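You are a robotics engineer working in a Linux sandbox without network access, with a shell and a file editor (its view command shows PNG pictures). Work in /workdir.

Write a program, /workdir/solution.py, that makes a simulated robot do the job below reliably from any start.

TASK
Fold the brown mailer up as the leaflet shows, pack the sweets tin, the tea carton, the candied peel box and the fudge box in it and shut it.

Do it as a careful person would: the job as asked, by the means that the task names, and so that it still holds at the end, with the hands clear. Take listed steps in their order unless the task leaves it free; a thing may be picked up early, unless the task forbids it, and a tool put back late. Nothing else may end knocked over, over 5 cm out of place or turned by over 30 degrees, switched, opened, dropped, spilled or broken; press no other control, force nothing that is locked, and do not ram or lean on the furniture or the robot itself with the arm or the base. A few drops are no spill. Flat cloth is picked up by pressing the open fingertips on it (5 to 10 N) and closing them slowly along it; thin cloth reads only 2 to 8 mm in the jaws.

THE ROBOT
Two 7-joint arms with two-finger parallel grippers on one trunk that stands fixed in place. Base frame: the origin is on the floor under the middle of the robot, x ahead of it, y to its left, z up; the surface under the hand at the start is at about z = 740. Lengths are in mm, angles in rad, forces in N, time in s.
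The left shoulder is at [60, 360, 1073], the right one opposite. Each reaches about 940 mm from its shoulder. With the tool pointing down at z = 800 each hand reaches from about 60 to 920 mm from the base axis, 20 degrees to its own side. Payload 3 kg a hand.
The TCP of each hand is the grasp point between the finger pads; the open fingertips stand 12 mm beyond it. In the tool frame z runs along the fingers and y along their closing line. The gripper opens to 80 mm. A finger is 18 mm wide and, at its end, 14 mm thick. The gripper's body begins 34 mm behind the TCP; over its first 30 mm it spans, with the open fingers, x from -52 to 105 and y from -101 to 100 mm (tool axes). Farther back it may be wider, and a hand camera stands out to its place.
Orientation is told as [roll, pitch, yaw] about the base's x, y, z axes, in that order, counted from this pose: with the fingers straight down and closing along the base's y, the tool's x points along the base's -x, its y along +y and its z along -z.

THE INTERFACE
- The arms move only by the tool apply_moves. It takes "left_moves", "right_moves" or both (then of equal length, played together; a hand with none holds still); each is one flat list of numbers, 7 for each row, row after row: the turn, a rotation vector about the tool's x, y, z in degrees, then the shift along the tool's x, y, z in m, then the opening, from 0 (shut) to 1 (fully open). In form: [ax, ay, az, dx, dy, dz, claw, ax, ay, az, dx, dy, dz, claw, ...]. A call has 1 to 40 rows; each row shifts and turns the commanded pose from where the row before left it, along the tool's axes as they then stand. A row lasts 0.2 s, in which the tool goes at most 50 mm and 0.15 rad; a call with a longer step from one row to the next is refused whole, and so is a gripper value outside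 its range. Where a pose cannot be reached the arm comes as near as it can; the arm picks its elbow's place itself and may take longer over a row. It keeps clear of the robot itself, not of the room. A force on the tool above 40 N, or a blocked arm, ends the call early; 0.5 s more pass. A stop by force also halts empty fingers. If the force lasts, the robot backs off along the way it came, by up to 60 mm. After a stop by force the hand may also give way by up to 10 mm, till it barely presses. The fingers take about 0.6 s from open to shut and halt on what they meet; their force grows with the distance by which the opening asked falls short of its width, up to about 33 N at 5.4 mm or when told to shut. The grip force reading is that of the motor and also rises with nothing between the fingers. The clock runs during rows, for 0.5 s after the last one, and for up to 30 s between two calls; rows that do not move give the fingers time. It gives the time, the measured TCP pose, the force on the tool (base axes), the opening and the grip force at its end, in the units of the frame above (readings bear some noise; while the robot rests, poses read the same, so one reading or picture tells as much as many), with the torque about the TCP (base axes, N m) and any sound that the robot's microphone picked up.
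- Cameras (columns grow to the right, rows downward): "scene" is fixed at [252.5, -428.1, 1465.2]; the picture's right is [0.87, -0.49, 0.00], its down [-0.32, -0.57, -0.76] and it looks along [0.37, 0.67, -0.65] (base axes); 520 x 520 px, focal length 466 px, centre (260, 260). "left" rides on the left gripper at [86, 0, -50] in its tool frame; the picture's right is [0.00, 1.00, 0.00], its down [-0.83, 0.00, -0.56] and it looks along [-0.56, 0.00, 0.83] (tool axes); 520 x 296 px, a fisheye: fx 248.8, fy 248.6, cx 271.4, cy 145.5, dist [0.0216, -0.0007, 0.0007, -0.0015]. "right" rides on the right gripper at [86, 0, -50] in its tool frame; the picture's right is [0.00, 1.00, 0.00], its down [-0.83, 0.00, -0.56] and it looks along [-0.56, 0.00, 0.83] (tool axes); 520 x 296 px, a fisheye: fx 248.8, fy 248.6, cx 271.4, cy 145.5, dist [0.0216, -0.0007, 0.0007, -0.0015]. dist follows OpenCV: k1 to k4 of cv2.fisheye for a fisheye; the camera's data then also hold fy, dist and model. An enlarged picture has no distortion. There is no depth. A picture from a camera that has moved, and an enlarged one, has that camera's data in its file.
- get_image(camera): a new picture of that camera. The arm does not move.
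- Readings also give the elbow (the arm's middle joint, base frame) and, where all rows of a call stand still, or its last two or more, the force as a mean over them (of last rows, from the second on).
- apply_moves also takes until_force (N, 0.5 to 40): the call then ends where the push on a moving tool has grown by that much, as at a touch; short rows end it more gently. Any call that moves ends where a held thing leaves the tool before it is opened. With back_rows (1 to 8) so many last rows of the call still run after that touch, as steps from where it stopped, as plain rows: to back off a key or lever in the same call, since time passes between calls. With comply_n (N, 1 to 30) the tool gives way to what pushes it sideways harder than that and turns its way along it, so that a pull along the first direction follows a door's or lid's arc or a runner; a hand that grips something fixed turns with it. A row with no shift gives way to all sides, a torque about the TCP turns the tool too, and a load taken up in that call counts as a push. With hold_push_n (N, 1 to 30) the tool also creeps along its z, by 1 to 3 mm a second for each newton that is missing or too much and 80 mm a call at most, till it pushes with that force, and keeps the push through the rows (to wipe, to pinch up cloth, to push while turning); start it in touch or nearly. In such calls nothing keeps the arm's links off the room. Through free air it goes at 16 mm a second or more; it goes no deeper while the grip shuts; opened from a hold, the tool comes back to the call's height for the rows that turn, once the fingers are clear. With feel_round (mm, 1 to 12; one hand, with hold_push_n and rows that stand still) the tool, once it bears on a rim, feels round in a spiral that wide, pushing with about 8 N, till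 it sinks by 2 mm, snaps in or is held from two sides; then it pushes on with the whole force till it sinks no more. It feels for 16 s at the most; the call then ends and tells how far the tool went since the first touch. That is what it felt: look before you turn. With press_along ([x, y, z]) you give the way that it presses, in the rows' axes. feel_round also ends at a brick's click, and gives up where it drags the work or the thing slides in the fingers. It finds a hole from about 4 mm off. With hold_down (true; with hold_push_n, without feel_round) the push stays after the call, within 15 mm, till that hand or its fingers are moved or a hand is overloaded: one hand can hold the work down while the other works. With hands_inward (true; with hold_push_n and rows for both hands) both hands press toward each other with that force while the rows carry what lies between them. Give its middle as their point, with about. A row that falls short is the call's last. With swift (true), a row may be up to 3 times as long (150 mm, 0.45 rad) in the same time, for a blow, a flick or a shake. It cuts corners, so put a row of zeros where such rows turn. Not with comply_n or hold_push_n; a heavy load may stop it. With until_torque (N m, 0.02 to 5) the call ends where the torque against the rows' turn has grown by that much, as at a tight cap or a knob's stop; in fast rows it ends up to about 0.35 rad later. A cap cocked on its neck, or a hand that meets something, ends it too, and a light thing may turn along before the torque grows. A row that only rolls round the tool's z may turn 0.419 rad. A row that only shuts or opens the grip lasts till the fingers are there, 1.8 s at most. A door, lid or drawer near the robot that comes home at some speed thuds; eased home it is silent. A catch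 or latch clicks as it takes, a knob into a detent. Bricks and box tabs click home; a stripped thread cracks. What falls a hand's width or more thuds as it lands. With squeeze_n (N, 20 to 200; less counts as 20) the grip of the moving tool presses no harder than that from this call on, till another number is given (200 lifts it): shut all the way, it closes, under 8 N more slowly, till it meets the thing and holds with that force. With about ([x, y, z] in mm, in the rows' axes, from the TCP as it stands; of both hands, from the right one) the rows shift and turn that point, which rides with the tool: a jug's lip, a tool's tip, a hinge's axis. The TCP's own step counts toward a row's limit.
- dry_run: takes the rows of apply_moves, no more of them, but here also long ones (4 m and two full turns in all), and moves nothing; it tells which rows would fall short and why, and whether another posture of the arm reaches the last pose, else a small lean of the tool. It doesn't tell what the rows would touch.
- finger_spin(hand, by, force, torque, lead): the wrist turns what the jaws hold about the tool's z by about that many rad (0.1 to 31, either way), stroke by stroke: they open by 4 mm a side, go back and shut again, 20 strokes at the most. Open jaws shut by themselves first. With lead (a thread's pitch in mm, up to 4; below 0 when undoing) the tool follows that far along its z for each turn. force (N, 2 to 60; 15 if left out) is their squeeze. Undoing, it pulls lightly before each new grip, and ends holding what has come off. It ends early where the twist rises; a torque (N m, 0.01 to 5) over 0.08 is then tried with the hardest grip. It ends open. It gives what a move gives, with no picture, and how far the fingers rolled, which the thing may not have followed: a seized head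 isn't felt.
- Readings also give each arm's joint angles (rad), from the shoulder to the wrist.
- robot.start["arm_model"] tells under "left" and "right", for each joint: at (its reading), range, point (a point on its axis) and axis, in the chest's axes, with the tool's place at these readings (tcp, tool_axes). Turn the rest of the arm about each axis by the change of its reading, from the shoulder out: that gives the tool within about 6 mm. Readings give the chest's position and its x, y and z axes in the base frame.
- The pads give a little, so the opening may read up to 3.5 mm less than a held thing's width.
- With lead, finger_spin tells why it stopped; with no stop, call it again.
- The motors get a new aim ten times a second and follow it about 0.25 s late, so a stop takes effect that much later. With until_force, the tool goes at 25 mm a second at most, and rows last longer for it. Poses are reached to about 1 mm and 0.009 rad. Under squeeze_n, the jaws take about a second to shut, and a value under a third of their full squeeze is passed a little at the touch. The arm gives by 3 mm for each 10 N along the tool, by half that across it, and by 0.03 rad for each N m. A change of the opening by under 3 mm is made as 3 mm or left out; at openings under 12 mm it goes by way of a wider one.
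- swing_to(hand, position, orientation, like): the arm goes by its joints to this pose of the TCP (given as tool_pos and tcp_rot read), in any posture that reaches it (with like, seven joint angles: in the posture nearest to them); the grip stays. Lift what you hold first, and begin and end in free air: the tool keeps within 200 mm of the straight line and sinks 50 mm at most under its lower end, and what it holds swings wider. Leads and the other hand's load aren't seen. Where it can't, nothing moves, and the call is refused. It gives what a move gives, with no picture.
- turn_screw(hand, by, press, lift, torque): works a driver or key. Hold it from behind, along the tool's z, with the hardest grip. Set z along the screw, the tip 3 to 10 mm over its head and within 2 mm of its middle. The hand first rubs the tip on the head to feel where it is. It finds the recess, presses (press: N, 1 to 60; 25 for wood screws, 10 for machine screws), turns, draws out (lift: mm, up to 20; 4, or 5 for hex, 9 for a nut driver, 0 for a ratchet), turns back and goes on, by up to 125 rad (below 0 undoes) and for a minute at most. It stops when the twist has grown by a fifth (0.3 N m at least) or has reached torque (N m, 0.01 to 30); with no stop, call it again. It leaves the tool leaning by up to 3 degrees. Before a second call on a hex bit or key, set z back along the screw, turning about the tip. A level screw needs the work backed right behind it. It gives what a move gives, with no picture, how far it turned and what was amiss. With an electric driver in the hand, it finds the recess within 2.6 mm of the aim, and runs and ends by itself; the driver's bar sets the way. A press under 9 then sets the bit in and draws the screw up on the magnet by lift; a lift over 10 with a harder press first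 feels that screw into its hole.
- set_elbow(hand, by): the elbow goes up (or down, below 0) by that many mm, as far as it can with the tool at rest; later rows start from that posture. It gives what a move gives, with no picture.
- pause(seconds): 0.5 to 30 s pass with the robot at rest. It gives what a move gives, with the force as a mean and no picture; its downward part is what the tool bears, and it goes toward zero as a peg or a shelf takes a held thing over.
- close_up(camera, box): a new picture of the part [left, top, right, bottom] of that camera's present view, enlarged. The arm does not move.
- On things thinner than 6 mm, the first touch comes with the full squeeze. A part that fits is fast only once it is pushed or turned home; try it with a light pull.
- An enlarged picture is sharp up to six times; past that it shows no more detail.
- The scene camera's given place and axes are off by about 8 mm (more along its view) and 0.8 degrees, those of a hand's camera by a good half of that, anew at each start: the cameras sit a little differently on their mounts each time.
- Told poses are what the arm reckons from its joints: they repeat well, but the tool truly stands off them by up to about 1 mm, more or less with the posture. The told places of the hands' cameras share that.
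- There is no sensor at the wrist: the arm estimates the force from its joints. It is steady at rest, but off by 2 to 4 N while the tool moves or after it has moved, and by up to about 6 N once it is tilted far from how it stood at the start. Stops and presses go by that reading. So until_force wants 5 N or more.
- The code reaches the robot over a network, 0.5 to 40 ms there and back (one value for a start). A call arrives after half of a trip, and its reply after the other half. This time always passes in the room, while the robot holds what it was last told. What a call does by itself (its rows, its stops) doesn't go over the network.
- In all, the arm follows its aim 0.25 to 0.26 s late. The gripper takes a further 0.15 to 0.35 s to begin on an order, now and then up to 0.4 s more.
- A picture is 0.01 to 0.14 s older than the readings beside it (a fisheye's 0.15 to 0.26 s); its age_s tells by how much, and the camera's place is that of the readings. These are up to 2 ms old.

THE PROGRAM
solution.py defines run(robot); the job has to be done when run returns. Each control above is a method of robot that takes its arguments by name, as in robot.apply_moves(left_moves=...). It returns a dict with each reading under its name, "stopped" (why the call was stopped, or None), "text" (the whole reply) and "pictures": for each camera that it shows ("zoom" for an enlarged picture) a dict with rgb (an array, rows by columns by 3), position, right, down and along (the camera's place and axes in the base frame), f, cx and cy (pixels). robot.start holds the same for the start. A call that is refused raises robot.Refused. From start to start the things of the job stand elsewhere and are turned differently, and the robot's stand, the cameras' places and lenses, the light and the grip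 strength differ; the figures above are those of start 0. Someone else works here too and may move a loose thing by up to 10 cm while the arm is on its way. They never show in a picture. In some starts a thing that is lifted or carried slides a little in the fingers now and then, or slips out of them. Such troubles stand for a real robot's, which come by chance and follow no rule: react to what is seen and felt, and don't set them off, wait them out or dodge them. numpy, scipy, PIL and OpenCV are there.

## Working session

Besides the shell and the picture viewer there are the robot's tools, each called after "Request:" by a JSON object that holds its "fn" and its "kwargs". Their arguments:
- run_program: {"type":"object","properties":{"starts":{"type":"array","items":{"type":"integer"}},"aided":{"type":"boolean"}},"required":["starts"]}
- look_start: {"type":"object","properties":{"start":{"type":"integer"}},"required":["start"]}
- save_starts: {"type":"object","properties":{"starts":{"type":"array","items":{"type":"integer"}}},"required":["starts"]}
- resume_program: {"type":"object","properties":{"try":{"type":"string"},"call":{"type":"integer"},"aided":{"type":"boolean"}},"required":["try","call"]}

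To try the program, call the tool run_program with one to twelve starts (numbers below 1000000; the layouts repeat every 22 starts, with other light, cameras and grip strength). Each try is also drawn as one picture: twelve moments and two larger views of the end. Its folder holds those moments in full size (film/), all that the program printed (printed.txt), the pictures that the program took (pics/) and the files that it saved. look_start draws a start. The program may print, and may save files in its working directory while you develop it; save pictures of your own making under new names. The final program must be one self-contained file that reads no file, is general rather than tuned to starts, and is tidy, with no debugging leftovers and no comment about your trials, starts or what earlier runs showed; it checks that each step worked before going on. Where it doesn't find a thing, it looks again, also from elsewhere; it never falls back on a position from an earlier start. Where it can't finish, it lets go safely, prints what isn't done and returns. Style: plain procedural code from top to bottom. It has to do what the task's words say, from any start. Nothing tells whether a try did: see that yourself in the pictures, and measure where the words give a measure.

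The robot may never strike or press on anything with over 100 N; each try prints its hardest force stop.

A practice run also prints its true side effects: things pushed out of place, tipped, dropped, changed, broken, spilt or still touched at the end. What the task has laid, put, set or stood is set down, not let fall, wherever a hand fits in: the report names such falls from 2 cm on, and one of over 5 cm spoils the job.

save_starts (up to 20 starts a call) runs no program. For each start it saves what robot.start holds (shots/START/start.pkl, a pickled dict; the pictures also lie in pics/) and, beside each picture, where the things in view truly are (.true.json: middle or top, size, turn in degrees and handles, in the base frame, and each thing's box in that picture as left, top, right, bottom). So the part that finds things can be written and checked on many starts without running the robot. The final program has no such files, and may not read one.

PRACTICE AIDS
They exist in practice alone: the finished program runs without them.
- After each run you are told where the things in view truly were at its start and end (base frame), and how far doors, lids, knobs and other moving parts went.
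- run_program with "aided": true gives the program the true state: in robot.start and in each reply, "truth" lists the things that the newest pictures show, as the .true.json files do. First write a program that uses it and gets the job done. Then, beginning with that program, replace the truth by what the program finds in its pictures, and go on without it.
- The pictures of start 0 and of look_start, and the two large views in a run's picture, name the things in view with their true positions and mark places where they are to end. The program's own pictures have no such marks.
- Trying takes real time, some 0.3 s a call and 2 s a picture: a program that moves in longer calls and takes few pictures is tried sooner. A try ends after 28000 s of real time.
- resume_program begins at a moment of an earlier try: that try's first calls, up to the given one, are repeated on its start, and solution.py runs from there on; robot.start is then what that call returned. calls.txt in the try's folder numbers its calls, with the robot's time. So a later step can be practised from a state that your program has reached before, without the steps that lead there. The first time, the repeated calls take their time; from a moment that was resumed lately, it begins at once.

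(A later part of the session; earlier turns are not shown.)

Request:
{"fn": "run_program", "kwargs": {"starts": [107,87,69,92,94,98]}}

```text
start 107: the program ran to its end; ended at 935 s after 573 calls; force stops 1, the hardest at 45 N; side effects: none; picture: runs/120_start107/film.png
truly, at the start (base frame, mm): brown mailer middle [514.0, 139.0, 741.0], turned -127.0 degrees; sweets tin middle [491.0, 375.0, 750.0], turned 162.0 degrees; brown mailer inside top [517.0, 136.0, 743.0], turned -127.0 degrees; tea carton middle [506.0, 478.0, 750.0], turned -90.0 degrees; candied peel box middle [650.0, 467.0, 749.0], turned -75.0 degrees; fudge box middle [769.0, 449.0, 750.0], turned 81.0 degrees; brown mailer right outer wall middle [439.0, 39.0, 742.0], turned to 0.0 degrees (shut 90.0, open 0.0); brown mailer right back ear middle [515.0, -8.0, 742.0], turned to -0.0 degrees (shut 90.0, open 0.0); brown mailer right wall top middle [418.0, 11.0, 742.0], turned to 0.0 degrees (shut 90.0, open 0.0); brown mailer back wall middle [586.0, 84.0, 742.0], turned to 0.1 degrees (shut 90.0, open 0.0); brown mailer right front ear middle [373.0, 100.0, 742.0], turned to 0.0 degrees (shut 90.0, open 0.0); brown mailer right inner wall middle [397.0, -16.0, 742.0], turned to -0.0 degrees (shut 90.0, open 0.0); brown mailer front wall middle [442.0, 193.0, 741.0], turned to 0.0 degrees (shut 90.0, open 0.0); brown mailer left front ear middle [513.0, 285.0, 741.0], turned to 0.0 degrees (shut 90.0, open 0.0); brown mailer right lid wing middle [594.0, -54.0, 742.0], turned to -0.0 degrees (shut 90.0, open 0.0); brown mailer lid middle [657.0, 31.0, 742.0], turned to 0.2 degrees (shut 90.0, open 0.0)
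truly, at the end (base frame, mm): brown mailer middle [513.0, 145.0, 741.0], turned -110.0 degrees; brown mailer left wall top middle [544.0, 230.0, 805.0], turned to 79.9 degrees (shut 90.0, open 0.0); holder side middle [517.0, -185.0, 766.0], turned -90.0 degrees; brown mailer left outer wall middle [545.0, 233.0, 773.0], turned to 89.6 degrees (shut 90.0, open 0.0); brown mailer left inner wall middle [542.0, 226.0, 775.0], turned to 99.3 degrees (shut 90.0, open 0.0); napkin middle [720.0, -168.0, 757.0], its own corners [[744.0, -213.0, 741.0], [786.0, -272.0, 757.0], [616.0, -248.0, 741.0], [660.0, -33.0, 741.0]], 30% lying open; holder side middle [471.0, -185.0, 766.0], turned -90.0 degrees; brown mailer lid middle [513.0, 145.0, 804.0], turned to 89.6 degrees (shut 90.0, open 0.0); holder side middle [425.0, -185.0, 766.0], turned -90.0 degrees; brown mailer tuck flap middle [460.0, 164.0, 775.0], turned to 90.0 degrees (shut 90.0, open 0.0); brown mailer front wall middle [457.0, 165.0, 773.0], turned to 89.1 degrees (shut 90.0, open 0.0); lemon peg middle [730.0, -400.0, 774.0], turned -90.0 degrees; brown mailer back wall middle [568.0, 125.0, 773.0], turned to 91.2 degrees (shut 90.0, open 0.0); brown mailer right wall top middle [482.0, 60.0, 805.0], turned to 79.1 degrees (shut 90.0, open 0.0); napkin holder middle [553.0, -420.0, 747.0], turned -90.0 degrees; brown mailer right outer wall middle [481.0, 57.0, 773.0], turned to 89.7 degrees (shut 90.0, open 0.0)
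truly, parts that move: brown mailer right outer wall turns from 90 (shut) to 0 (open) degrees: 0 at the start, -0.3 to 90.4 on the way, 89.7 at the end; brown mailer right back ear turns from 90 (shut) to 0 (open) degrees: -0 at the start, -4.7 to 130.6 on the way, 89.5 at the end; brown mailer right wall top turns from 90 (shut) to 0 (open) degrees: 0 at the start, -0.4 to 86.1 on the way, 79.1 at the end; brown mailer back wall turns from 90 (shut) to 0 (open) degrees: 0.1 at the start, -0 to 137.7 on the way, 91.2 at the end; brown mailer right front ear turns from 90 (shut) to 0 (open) degrees: 0 at the start, -32.3 to 138.9 on the way, 89.5 at the end; brown mailer right inner wall turns from 90 (shut) to 0 (open) degrees: -0 at the start, -0.1 to 105.8 on the way, 100.1 at the end; brown mailer front wall turns from 90 (shut) to 0 (open) degrees: 0 at the start, 0 to 148.1 on the way, 89.1 at the end; brown mailer left front ear turns from 90 (shut) to 0 (open) degrees: 0 at the start, -32.3 to 143.8 on the way, 89.5 at the end
While raising the front wall: the right hand has no clear way to its next place.
While rolling the right side wall over: stopped in row 6 (right hand): the force on the tool passed its limit at 45 N (the readings are from after the stop).
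While packing the sweets tin: it does not lie as it did.
While packing the fudge box: stopped in row 5 (left hand): the held thing left the tool.
While packing the fudge box: stopped in row 4 (left hand): the held thing left the tool.
The mailer is folded, packed and shut.

start 87: the program ran to its end; ended at 818 s after 492 calls; force stops 0; side effects: none; picture: runs/120_start87/film.png
truly, at the start (base frame, mm): brown mailer middle [469.0, 118.0, 741.0], turned -55.0 degrees; sweets tin middle [497.0, 505.0, 750.0], turned 80.0 degrees; brown mailer inside top [473.0, 120.0, 743.0], turned -55.0 degrees; tea carton middle [447.0, 372.0, 750.0], turned 81.0 degrees; candied peel box middle [736.0, 391.0, 749.0], turned 64.0 degrees; fudge box middle [651.0, 468.0, 750.0], turned -80.0 degrees; brown mailer front wall middle [396.0, 66.0, 741.0], turned to 0.0 degrees (shut 90.0, open 0.0); brown mailer right front ear middle [463.0, -28.0, 741.0], turned to -0.0 degrees (shut 90.0, open 0.0); brown mailer left front ear middle [330.0, 162.0, 741.0], turned to -0.0 degrees (shut 90.0, open 0.0); brown mailer right outer wall middle [541.0, 16.0, 741.0], turned to -0.0 degrees (shut 90.0, open 0.0); brown mailer left inner wall middle [358.0, 277.0, 741.0], turned to 0.0 degrees (shut 90.0, open 0.0); brown mailer right wall top middle [561.0, -13.0, 741.0], turned to 0.0 degrees (shut 90.0, open 0.0); brown mailer left outer wall middle [397.0, 220.0, 741.0], turned to -0.0 degrees (shut 90.0, open 0.0); brown mailer left back ear middle [475.0, 264.0, 741.0], turned to 0.0 degrees (shut 90.0, open 0.0); brown mailer left lid wing middle [556.0, 308.0, 741.0], turned to 0.0 degrees (shut 90.0, open 0.0); brown mailer back wall middle [543.0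, 170.0, 741.0], turned to -0.0 degrees (shut 90.0, open 0.0)
truly, at the end (base frame, mm): brown mailer middle [492.0, 104.0, 741.0], turned -86.0 degrees; holder side middle [467.0, -185.0, 766.0], turned -90.0 degrees; holder side middle [421.0, -185.0, 766.0], turned -90.0 degrees; brown mailer left wall top middle [486.0, 194.0, 805.0], turned to 80.0 degrees (shut 90.0, open 0.0); brown mailer right wall top middle [499.0, 14.0, 805.0], turned to 79.7 degrees (shut 90.0, open 0.0); holder side middle [375.0, -185.0, 766.0], turned -90.0 degrees; brown mailer left outer wall middle [485.0, 197.0, 773.0], turned to 89.6 degrees (shut 90.0, open 0.0); brown mailer right front ear middle [465.0, 11.0, 772.0], turned to 89.5 degrees (shut 90.0, open 0.0); brown mailer left lid wing middle [487.0, 183.0, 779.0], turned to 94.8 degrees (shut 90.0, open 0.0); brown mailer right outer wall middle [499.0, 10.0, 773.0], turned to 89.6 degrees (shut 90.0, open 0.0); brown mailer left inner wall middle [486.0, 190.0, 775.0], turned to 99.2 degrees (shut 90.0, open 0.0); brown mailer right lid wing middle [498.0, 24.0, 779.0], turned to 94.6 degrees (shut 90.0, open 0.0); brown mailer right inner wall middle [498.0, 17.0, 775.0], turned to 99.5 degrees (shut 90.0, open 0.0); brown mailer lid middle [492.0, 104.0, 803.0], turned to 90.7 degrees (shut 90.0, open 0.0); brown mailer tuck flap middle [436.0, 100.0, 773.0], turned to 88.9 degrees (shut 90.0, open 0.0); brown mailer front wall middle [433.0, 99.0, 773.0], turned to 89.2 degrees (shut 90.0, open 0.0)
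truly, parts that move: brown mailer front wall turns from 90 (shut) to 0 (open) degrees: 0 at the start, 0 to 148.1 on the way, 89.2 at the end; brown mailer right front ear turns from 90 (shut) to 0 (open) degrees: -0 at the start, -32.5 to 138.3 on the way, 89.5 at the end; brown mailer left front ear turns from 90 (shut) to 0 (open) degrees: -0 at the start, -32.5 to 146.6 on the way, 89.5 at the end; brown mailer right outer wall turns from 90 (shut) to 0 (open) degrees: -0 at the start, -0.8 to 90.4 on the way, 89.6 at the end; brown mailer left inner wall turns from 90 (shut) to 0 (open) degrees: 0 at the start, 0 to 109.7 on the way, 99.2 at the end; brown mailer right wall top turns from 90 (shut) to 0 (open) degrees: 0 at the start, -0.3 to 98.4 on the way, 79.7 at the end; brown mailer left outer wall turns from 90 (shut) to 0 (open) degrees: -0 at the start, -0 to 90.4 on the way, 89.6 at the end; brown mailer left back ear turns from 90 (shut) to 0 (open) degrees: 0 at the start, -6.1 to 134.4 on the way, 89.5 at the end
While packing the tea carton: it does not lie as it did.
The mailer is folded, packed and shut.

start 69: the program ran to its end; ended at 882 s after 534 calls; force stops 1, the hardest at 40 N; side effects: none; picture: runs/120_start69/film.png
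truly, at the start (base frame, mm): brown mailer middle [483.0, 257.0, 741.0], turned -78.0 degrees; sweets tin middle [398.0, 614.0, 750.0], turned 36.0 degrees; brown mailer inside top [487.0, 257.0, 743.0], turned -78.0 degrees; tea carton middle [526.0, 605.0, 750.0], turned -81.0 degrees; candied peel box middle [636.0, 611.0, 749.0], turned 126.0 degrees; fudge box middle [610.0, 477.0, 750.0], turned 104.0 degrees; holder side middle [421.0, -85.0, 766.0], turned -90.0 degrees; holder side middle [375.0, -85.0, 766.0], turned -90.0 degrees; holder side middle [467.0, -85.0, 766.0], turned -90.0 degrees; brown mailer right front ear middle [420.0, 124.0, 741.0], turned to -0.0 degrees (shut 90.0, open 0.0); brown mailer left inner wall middle [441.0, 446.0, 741.0], turned to 0.0 degrees (shut 90.0, open 0.0); brown mailer right inner wall middle [524.0, 67.0, 741.0], turned to 0.0 degrees (shut 90.0, open 0.0); brown mailer right wall top middle [517.0, 100.0, 741.0], turned to 0.0 degrees (shut 90.0, open 0.0); brown mailer left wall top middle [448.0, 413.0, 741.0], turned to 0.0 degrees (shut 90.0, open 0.0); brown mailer right outer wall middle [509.0, 135.0, 741.0], turned to -0.0 degrees (shut 90.0, open 0.0); brown mailer left front ear middle [371.0, 351.0, 741.0], turned to -0.0 degrees (shut 90.0, open 0.0)
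truly, at the end (base frame, mm): holder side middle [421.0, -85.0, 766.0], turned -90.0 degrees; holder side middle [467.0, -89.0, 766.0], turned -90.0 degrees; brown mailer left wall top middle [449.0, 278.0, 805.0], turned to 78.3 degrees (shut 90.0, open 0.0); brown mailer right wall top middle [473.0, 100.0, 805.0], turned to 79.1 degrees (shut 90.0, open 0.0); holder side middle [375.0, -85.0, 766.0], turned -90.0 degrees; brown mailer right front ear middle [440.0, 95.0, 772.0], turned to 89.5 degrees (shut 90.0, open 0.0); brown mailer left outer wall middle [449.0, 282.0, 773.0], turned to 89.7 degrees (shut 90.0, open 0.0); brown mailer right outer wall middle [473.0, 96.0, 773.0], turned to 89.7 degrees (shut 90.0, open 0.0); brown mailer left inner wall middle [450.0, 275.0, 775.0], turned to 101.0 degrees (shut 90.0, open 0.0); brown mailer left lid wing middle [451.0, 268.0, 779.0], turned to 96.1 degrees (shut 90.0, open 0.0); brown mailer right lid wing middle [472.0, 109.0, 779.0], turned to 93.0 degrees (shut 90.0, open 0.0); brown mailer right inner wall middle [472.0, 103.0, 775.0], turned to 100.1 degrees (shut 90.0, open 0.0); brown mailer lid middle [461.0, 189.0, 803.0], turned to 90.7 degrees (shut 90.0, open 0.0); brown mailer tuck flap middle [405.0, 182.0, 773.0], turned to 88.9 degrees (shut 90.0, open 0.0); brown mailer front wall middle [402.0, 181.0, 773.0], turned to 89.2 degrees (shut 90.0, open 0.0); napkin middle [672.0, -58.0, 757.0], its own corners [[685.0, -77.0, 740.0], [713.0, -154.0, 768.0], [567.0, -158.0, 741.0], [589.0, 19.0, 741.0]], 32% lying open
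truly, parts that move: brown mailer right front ear turns from 90 (shut) to 0 (open) degrees: -0 at the start, -31.1 to 141 on the way, 89.5 at the end; brown mailer left inner wall turns from 90 (shut) to 0 (open) degrees: 0 at the start, 0 to 110.1 on the way, 101 at the end; brown mailer right inner wall turns from 90 (shut) to 0 (open) degrees: 0 at the start, -0.1 to 107.8 on the way, 100.1 at the end; brown mailer right wall top turns from 90 (shut) to 0 (open) degrees: 0 at the start, -0.4 to 98.2 on the way, 79.1 at the end; brown mailer left wall top turns from 90 (shut) to 0 (open) degrees: 0 at the start, -0.4 to 97.6 on the way, 78.3 at the end; brown mailer right outer wall turns from 90 (shut) to 0 (open) degrees: -0 at the start, -1.4 to 90.4 on the way, 89.7 at the end; brown mailer left front ear turns from 90 (shut) to 0 (open) degrees: -0 at the start, -31.1 to 146.1 on the way, 89.5 at the end; brown mailer left outer wall turns from 90 (shut) to 0 (open) degrees: -0 at the start, -0 to 90.4 on the way, 89.7 at the end
While raising the front wall: the right hand has no clear way to its next place.
While moving the mailer: stopped in row 6 (left hand): the force on the tool passed its limit at 40 N (the readings are from after the stop).
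While packing the fudge box: stopped in row 5 (left hand): the held thing left the tool.
While packing the candied peel box: the fingers have missed it.
While packing the candied peel box: it is not where it was.
The mailer is folded, packed and shut.

start 92: the program ran to its end; ended at 777 s after 467 calls; force stops 1, the hardest at 40 N; side effects: none; picture: runs/120_start92/film.png
truly, at the start (base frame, mm): brown mailer middle [512.0, 138.0, 741.0], turned -94.0 degrees; sweets tin middle [726.0, 327.0, 750.0], turned 27.0 degrees; brown mailer inside top [516.0, 138.0, 743.0], turned -94.0 degrees; tea carton middle [656.0, 502.0, 750.0], turned -172.0 degrees; candied peel box middle [505.0, 443.0, 749.0], turned -76.0 degrees; fudge box middle [786.0, 435.0, 750.0], turned 158.0 degrees; brown mailer right lid wing middle [685.0, 22.0, 741.0], turned to 0.0 degrees (shut 90.0, open 0.0); brown mailer right back ear middle [594.0, 17.0, 741.0], turned to 0.0 degrees (shut 90.0, open 0.0); brown mailer lid middle [691.0, 127.0, 741.0], turned to -0.0 degrees (shut 90.0, open 0.0); brown mailer back wall middle [603.0, 133.0, 741.0], turned to -0.0 degrees (shut 90.0, open 0.0); brown mailer right outer wall middle [504.0, 14.0, 741.0], turned to -0.0 degrees (shut 90.0, open 0.0); brown mailer right wall top middle [502.0, -21.0, 741.0], turned to 0.0 degrees (shut 90.0, open 0.0); brown mailer right inner wall middle [500.0, -55.0, 741.0], turned to 0.0 degrees (shut 90.0, open 0.0); holder side middle [567.0, -185.0, 766.0], turned -90.0 degrees; napkin middle [772.0, -158.0, 757.0], its own corners [[785.0, -176.0, 740.0], [813.0, -253.0, 768.0], [667.0, -258.0, 741.0], [689.0, -81.0, 741.0]], 32% lying open; brown mailer tuck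 flap middle [776.0, 122.0, 741.0], turned to -0.0 degrees (shut 90.0, open 0.0)
truly, at the end (base frame, mm): brown mailer middle [535.0, 141.0, 741.0], turned -111.0 degrees; brown mailer right wall top middle [503.0, 57.0, 805.0], turned to 76.7 degrees (shut 90.0, open 0.0); brown mailer left wall top middle [567.0, 226.0, 805.0], turned to 78.8 degrees (shut 90.0, open 0.0); brown mailer right front ear middle [472.0, 69.0, 772.0], turned to 89.5 degrees (shut 90.0, open 0.0); brown mailer right outer wall middle [502.0, 54.0, 773.0], turned to 89.7 degrees (shut 90.0, open 0.0); brown mailer left front ear middle [536.0, 237.0, 772.0], turned to 89.5 degrees (shut 90.0, open 0.0); brown mailer right inner wall middle [504.0, 60.0, 775.0], turned to 102.4 degrees (shut 90.0, open 0.0); brown mailer right lid wing middle [507.0, 66.0, 779.0], turned to 94.3 degrees (shut 90.0, open 0.0); brown mailer left outer wall middle [568.0, 229.0, 773.0], turned to 89.7 degrees (shut 90.0, open 0.0); brown mailer left lid wing middle [564.0, 217.0, 779.0], turned to 91.5 degrees (shut 90.0, open 0.0); brown mailer left inner wall middle [565.0, 222.0, 775.0], turned to 100.4 degrees (shut 90.0, open 0.0); holder side middle [475.0, -185.0, 766.0], turned -90.0 degrees; holder side middle [521.0, -185.0, 766.0], turned -90.0 degrees; brown mailer lid middle [535.0, 141.0, 803.0], turned to 90.7 degrees (shut 90.0, open 0.0); holder side middle [567.0, -185.0, 766.0], turned -90.0 degrees; brown mailer tuck flap middle [482.0, 161.0, 773.0], turned to 88.9 degrees (shut 90.0, open 0.0)
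truly, parts that move: brown mailer right lid wing turns from 90 (shut) to 0 (open) degrees: 0 at the start, 0 to 163.8 on the way, 94.3 at the end; brown mailer right back ear turns from 90 (shut) to 0 (open) degrees: 0 at the start, -6.2 to 131.9 on the way, 89.5 at the end; brown mailer lid turns from 90 (shut) to 0 (open) degrees: -0 at the start, -1.5 to 90.7 on the way, 90.7 at the end; brown mailer back wall turns from 90 (shut) to 0 (open) degrees: -0 at the start, -0 to 138.7 on the way, 91.2 at the end; brown mailer right outer wall turns from 90 (shut) to 0 (open) degrees: -0 at the start, -0.6 to 90.4 on the way, 89.7 at the end; brown mailer right wall top turns from 90 (shut) to 0 (open) degrees: 0 at the start, -0.3 to 98.3 on the way, 76.7 at the end; brown mailer right inner wall turns from 90 (shut) to 0 (open) degrees: 0 at the start, -0.1 to 105.7 on the way, 102.4 at the end; brown mailer tuck flap turns from 90 (shut) to 0 (open) degrees: -0 at the start, -1.2 to 89 on the way, 88.9 at the end
While raising the front wall: the right hand has no clear way to its next place.
While rolling the right side wall over: the right hand fell short by 80 mm.
While packing the tea carton: it does not lie as it did.
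While packing the tea carton: stopped in row 6 (left hand): the force on the tool passed its limit at 40 N (the readings are from after the stop).
While packing the tea carton: it does not lie as it did.
The mailer is folded, packed and shut.

start 94: the program ran to its end; ended at 776 s after 456 calls; force stops 0; side effects: none; picture: runs/120_start94/film.png
truly, at the start (base frame, mm): brown mailer middle [497.0, 153.0, 741.0], turned -37.0 degrees; sweets tin middle [428.0, 394.0, 750.0], turned 53.0 degrees; brown mailer inside top [500.0, 156.0, 743.0], turned -37.0 degrees; tea carton middle [401.0, 521.0, 750.0], turned 87.0 degrees; candied peel box middle [532.0, 490.0, 749.0], turned -78.0 degrees; fudge box middle [650.0, 528.0, 750.0], turned -11.0 degrees; brown mailer front wall middle [443.0, 80.0, 741.0], turned to 0.0 degrees (shut 90.0, open 0.0); brown mailer left front ear middle [351.0, 151.0, 741.0], turned to -0.0 degrees (shut 90.0, open 0.0); brown mailer right front ear middle [537.0, 12.0, 741.0], turned to -0.0 degrees (shut 90.0, open 0.0); brown mailer left outer wall middle [397.0, 227.0, 741.0], turned to -0.0 degrees (shut 90.0, open 0.0); brown mailer right outer wall middle [598.0, 78.0, 741.0], turned to -0.0 degrees (shut 90.0, open 0.0); holder side middle [417.0, -185.0, 766.0], turned -90.0 degrees; holder side middle [371.0, -185.0, 766.0], turned -90.0 degrees; brown mailer left wall top middle [369.0, 248.0, 741.0], turned to 0.0 degrees (shut 90.0, open 0.0); brown mailer left inner wall middle [342.0, 269.0, 741.0], turned to 0.0 degrees (shut 90.0, open 0.0); holder side middle [325.0, -185.0, 766.0], turned -90.0 degrees
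truly, at the end (base frame, mm): brown mailer right wall top middle [455.0, 58.0, 805.0], turned to 79.8 degrees (shut 90.0, open 0.0); brown mailer left wall top middle [513.0, 229.0, 805.0], turned to 76.7 degrees (shut 90.0, open 0.0); brown mailer right front ear middle [424.0, 68.0, 772.0], turned to 89.5 degrees (shut 90.0, open 0.0); brown mailer left front ear middle [481.0, 239.0, 772.0], turned to 89.5 degrees (shut 90.0, open 0.0); brown mailer right outer wall middle [454.0, 55.0, 773.0], turned to 89.6 degrees (shut 90.0, open 0.0); holder side middle [371.0, -185.0, 766.0], turned -90.0 degrees; brown mailer left outer wall middle [514.0, 232.0, 773.0], turned to 89.7 degrees (shut 90.0, open 0.0); brown mailer right inner wall middle [457.0, 61.0, 775.0], turned to 99.5 degrees (shut 90.0, open 0.0); brown mailer right lid wing middle [459.0, 68.0, 779.0], turned to 96.3 degrees (shut 90.0, open 0.0); brown mailer left inner wall middle [511.0, 225.0, 775.0], turned to 102.5 degrees (shut 90.0, open 0.0); holder side middle [325.0, -185.0, 766.0], turned -90.0 degrees; holder side middle [417.0, -185.0, 766.0], turned -90.0 degrees; brown mailer left lid wing middle [510.0, 219.0, 779.0], turned to 96.4 degrees (shut 90.0, open 0.0); brown mailer lid middle [484.0, 143.0, 803.0], turned to 90.6 degrees (shut 90.0, open 0.0); brown mailer tuck flap middle [430.0, 161.0, 773.0], turned to 89.0 degrees (shut 90.0, open 0.0); brown mailer front wall middle [428.0, 162.0, 773.0], turned to 89.2 degrees (shut 90.0, open 0.0)
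truly, parts that move: brown mailer front wall turns from 90 (shut) to 0 (open) degrees: 0 at the start, 0 to 148 on the way, 89.2 at the end; brown mailer left front ear turns from 90 (shut) to 0 (open) degrees: -0 at the start, -32 to 144.1 on the way, 89.5 at the end; brown mailer right front ear turns from 90 (shut) to 0 (open) degrees: -0 at the start, -32 to 141.8 on the way, 89.5 at the end; brown mailer left outer wall turns from 90 (shut) to 0 (open) degrees: -0 at the start, -0 to 90.4 on the way, 89.7 at the end; brown mailer right outer wall turns from 90 (shut) to 0 (open) degrees: -0 at the start, -0 to 90.4 on the way, 89.6 at the end; brown mailer left wall top turns from 90 (shut) to 0 (open) degrees: 0 at the start, -0.3 to 95.3 on the way, 76.7 at the end; brown mailer left inner wall turns from 90 (shut) to 0 (open) degrees: 0 at the start, 0 to 108.7 on the way, 102.5 at the end; brown mailer left back ear turns from 90 (shut) to 0 (open) degrees: 0 at the start, -5.3 to 130.9 on the way, 89.5 at the end
While packing the sweets tin: it does not lie as it did.
While packing the candied peel box: a finger has met something.
The mailer is folded, packed and shut.

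start 98: the program ran to its end; ended at 778 s after 465 calls; force stops 0; side effects: none; picture: runs/120_start98/film.png
truly, at the start (base frame, mm): brown mailer middle [486.0, 70.0, 741.0], turned -111.0 degrees; sweets tin middle [458.0, 418.0, 750.0], turned -6.0 degrees; brown mailer inside top [490.0, 68.0, 743.0], turned -111.0 degrees; tea carton middle [593.0, 450.0, 750.0], turned -167.0 degrees; candied peel box middle [608.0, 344.0, 749.0], turned 64.0 degrees; fudge box middle [752.0, 388.0, 750.0], turned 167.0 degrees; brown mailer front wall middle [402.0, 103.0, 741.0], turned to 0.0 degrees (shut 90.0, open 0.0); brown mailer right front ear middle [361.0, -6.0, 741.0], turned to -0.0 degrees (shut 90.0, open 0.0); brown mailer right outer wall middle [440.0, -47.0, 741.0], turned to -0.0 degrees (shut 90.0, open 0.0); brown mailer right wall top middle [428.0, -79.0, 741.0], turned to 0.0 degrees (shut 90.0, open 0.0); brown mailer left front ear middle [446.0, 210.0, 741.0], turned to -0.0 degrees (shut 90.0, open 0.0); brown mailer right inner wall middle [415.0, -111.0, 741.0], turned to 0.0 degrees (shut 90.0, open 0.0); brown mailer back wall middle [571.0, 36.0, 741.0], turned to -0.0 degrees (shut 90.0, open 0.0); brown mailer right back ear middle [527.0, -71.0, 741.0], turned to 0.0 degrees (shut 90.0, open 0.0); brown mailer left outer wall middle [532.0, 186.0, 741.0], turned to -0.0 degrees (shut 90.0, open 0.0); brown mailer left inner wall middle [557.0, 250.0, 741.0], turned to 0.0 degrees (shut 90.0, open 0.0)
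truly, at the end (base frame, mm): brown mailer middle [498.0, 100.0, 741.0], turned -109.0 degrees; brown mailer left wall top middle [527.0, 186.0, 805.0], turned to 79.5 degrees (shut 90.0, open 0.0); brown mailer left outer wall middle [528.0, 189.0, 773.0], turned to 89.7 degrees (shut 90.0, open 0.0); brown mailer left inner wall middle [526.0, 182.0, 775.0], turned to 99.8 degrees (shut 90.0, open 0.0); holder side middle [467.0, -235.0, 766.0], turned -90.0 degrees; napkin middle [694.0, -232.0, 758.0], its own corners [[698.0, -243.0, 741.0], [715.0, -319.0, 769.0], [569.0, -314.0, 741.0], [634.0, -153.0, 741.0]], 26% lying open; holder side middle [421.0, -235.0, 766.0], turned -90.0 degrees; brown mailer lid middle [498.0, 100.0, 803.0], turned to 90.4 degrees (shut 90.0, open 0.0); brown mailer tuck flap middle [445.0, 118.0, 773.0], turned to 89.3 degrees (shut 90.0, open 0.0); brown mailer front wall middle [442.0, 119.0, 773.0], turned to 89.2 degrees (shut 90.0, open 0.0); lemon peg middle [680.0, -450.0, 774.0], turned -90.0 degrees; holder side middle [375.0, -235.0, 766.0], turned -90.0 degrees; brown mailer back wall middle [553.0, 82.0, 773.0], turned to 91.2 degrees (shut 90.0, open 0.0); brown mailer right wall top middle [469.0, 15.0, 805.0], turned to 80.1 degrees (shut 90.0, open 0.0); napkin holder middle [503.0, -470.0, 747.0], turned -90.0 degrees; lemon peg middle [680.0, -510.0, 774.0], turned -90.0 degrees
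truly, parts that move: brown mailer front wall turns from 90 (shut) to 0 (open) degrees: 0 at the start, 0 to 147.6 on the way, 89.2 at the end; brown mailer right front ear turns from 90 (shut) to 0 (open) degrees: -0 at the start, -30 to 142.9 on the way, 89.5 at the end; brown mailer right outer wall turns from 90 (shut) to 0 (open) degrees: -0 at the start, -0 to 90.4 on the way, 89.6 at the end; brown mailer right wall top turns from 90 (shut) to 0 (open) degrees: 0 at the start, -0.3 to 92.7 on the way, 80.1 at the end; brown mailer left front ear turns from 90 (shut) to 0 (open) degrees: -0 at the start, -30 to 143.3 on the way, 89.5 at the end; brown mailer right inner wall turns from 90 (shut) to 0 (open) degrees: 0 at the start, 0 to 106.1 on the way, 99.1 at the end; brown mailer back wall turns from 90 (shut) to 0 (open) degrees: -0 at the start, -0 to 138.3 on the way, 91.2 at the end; brown mailer right back ear turns from 90 (shut) to 0 (open) degrees: 0 at the start, -5.5 to 129.5 on the way, 89.5 at the end
The mailer is folded, packed and shut.
```

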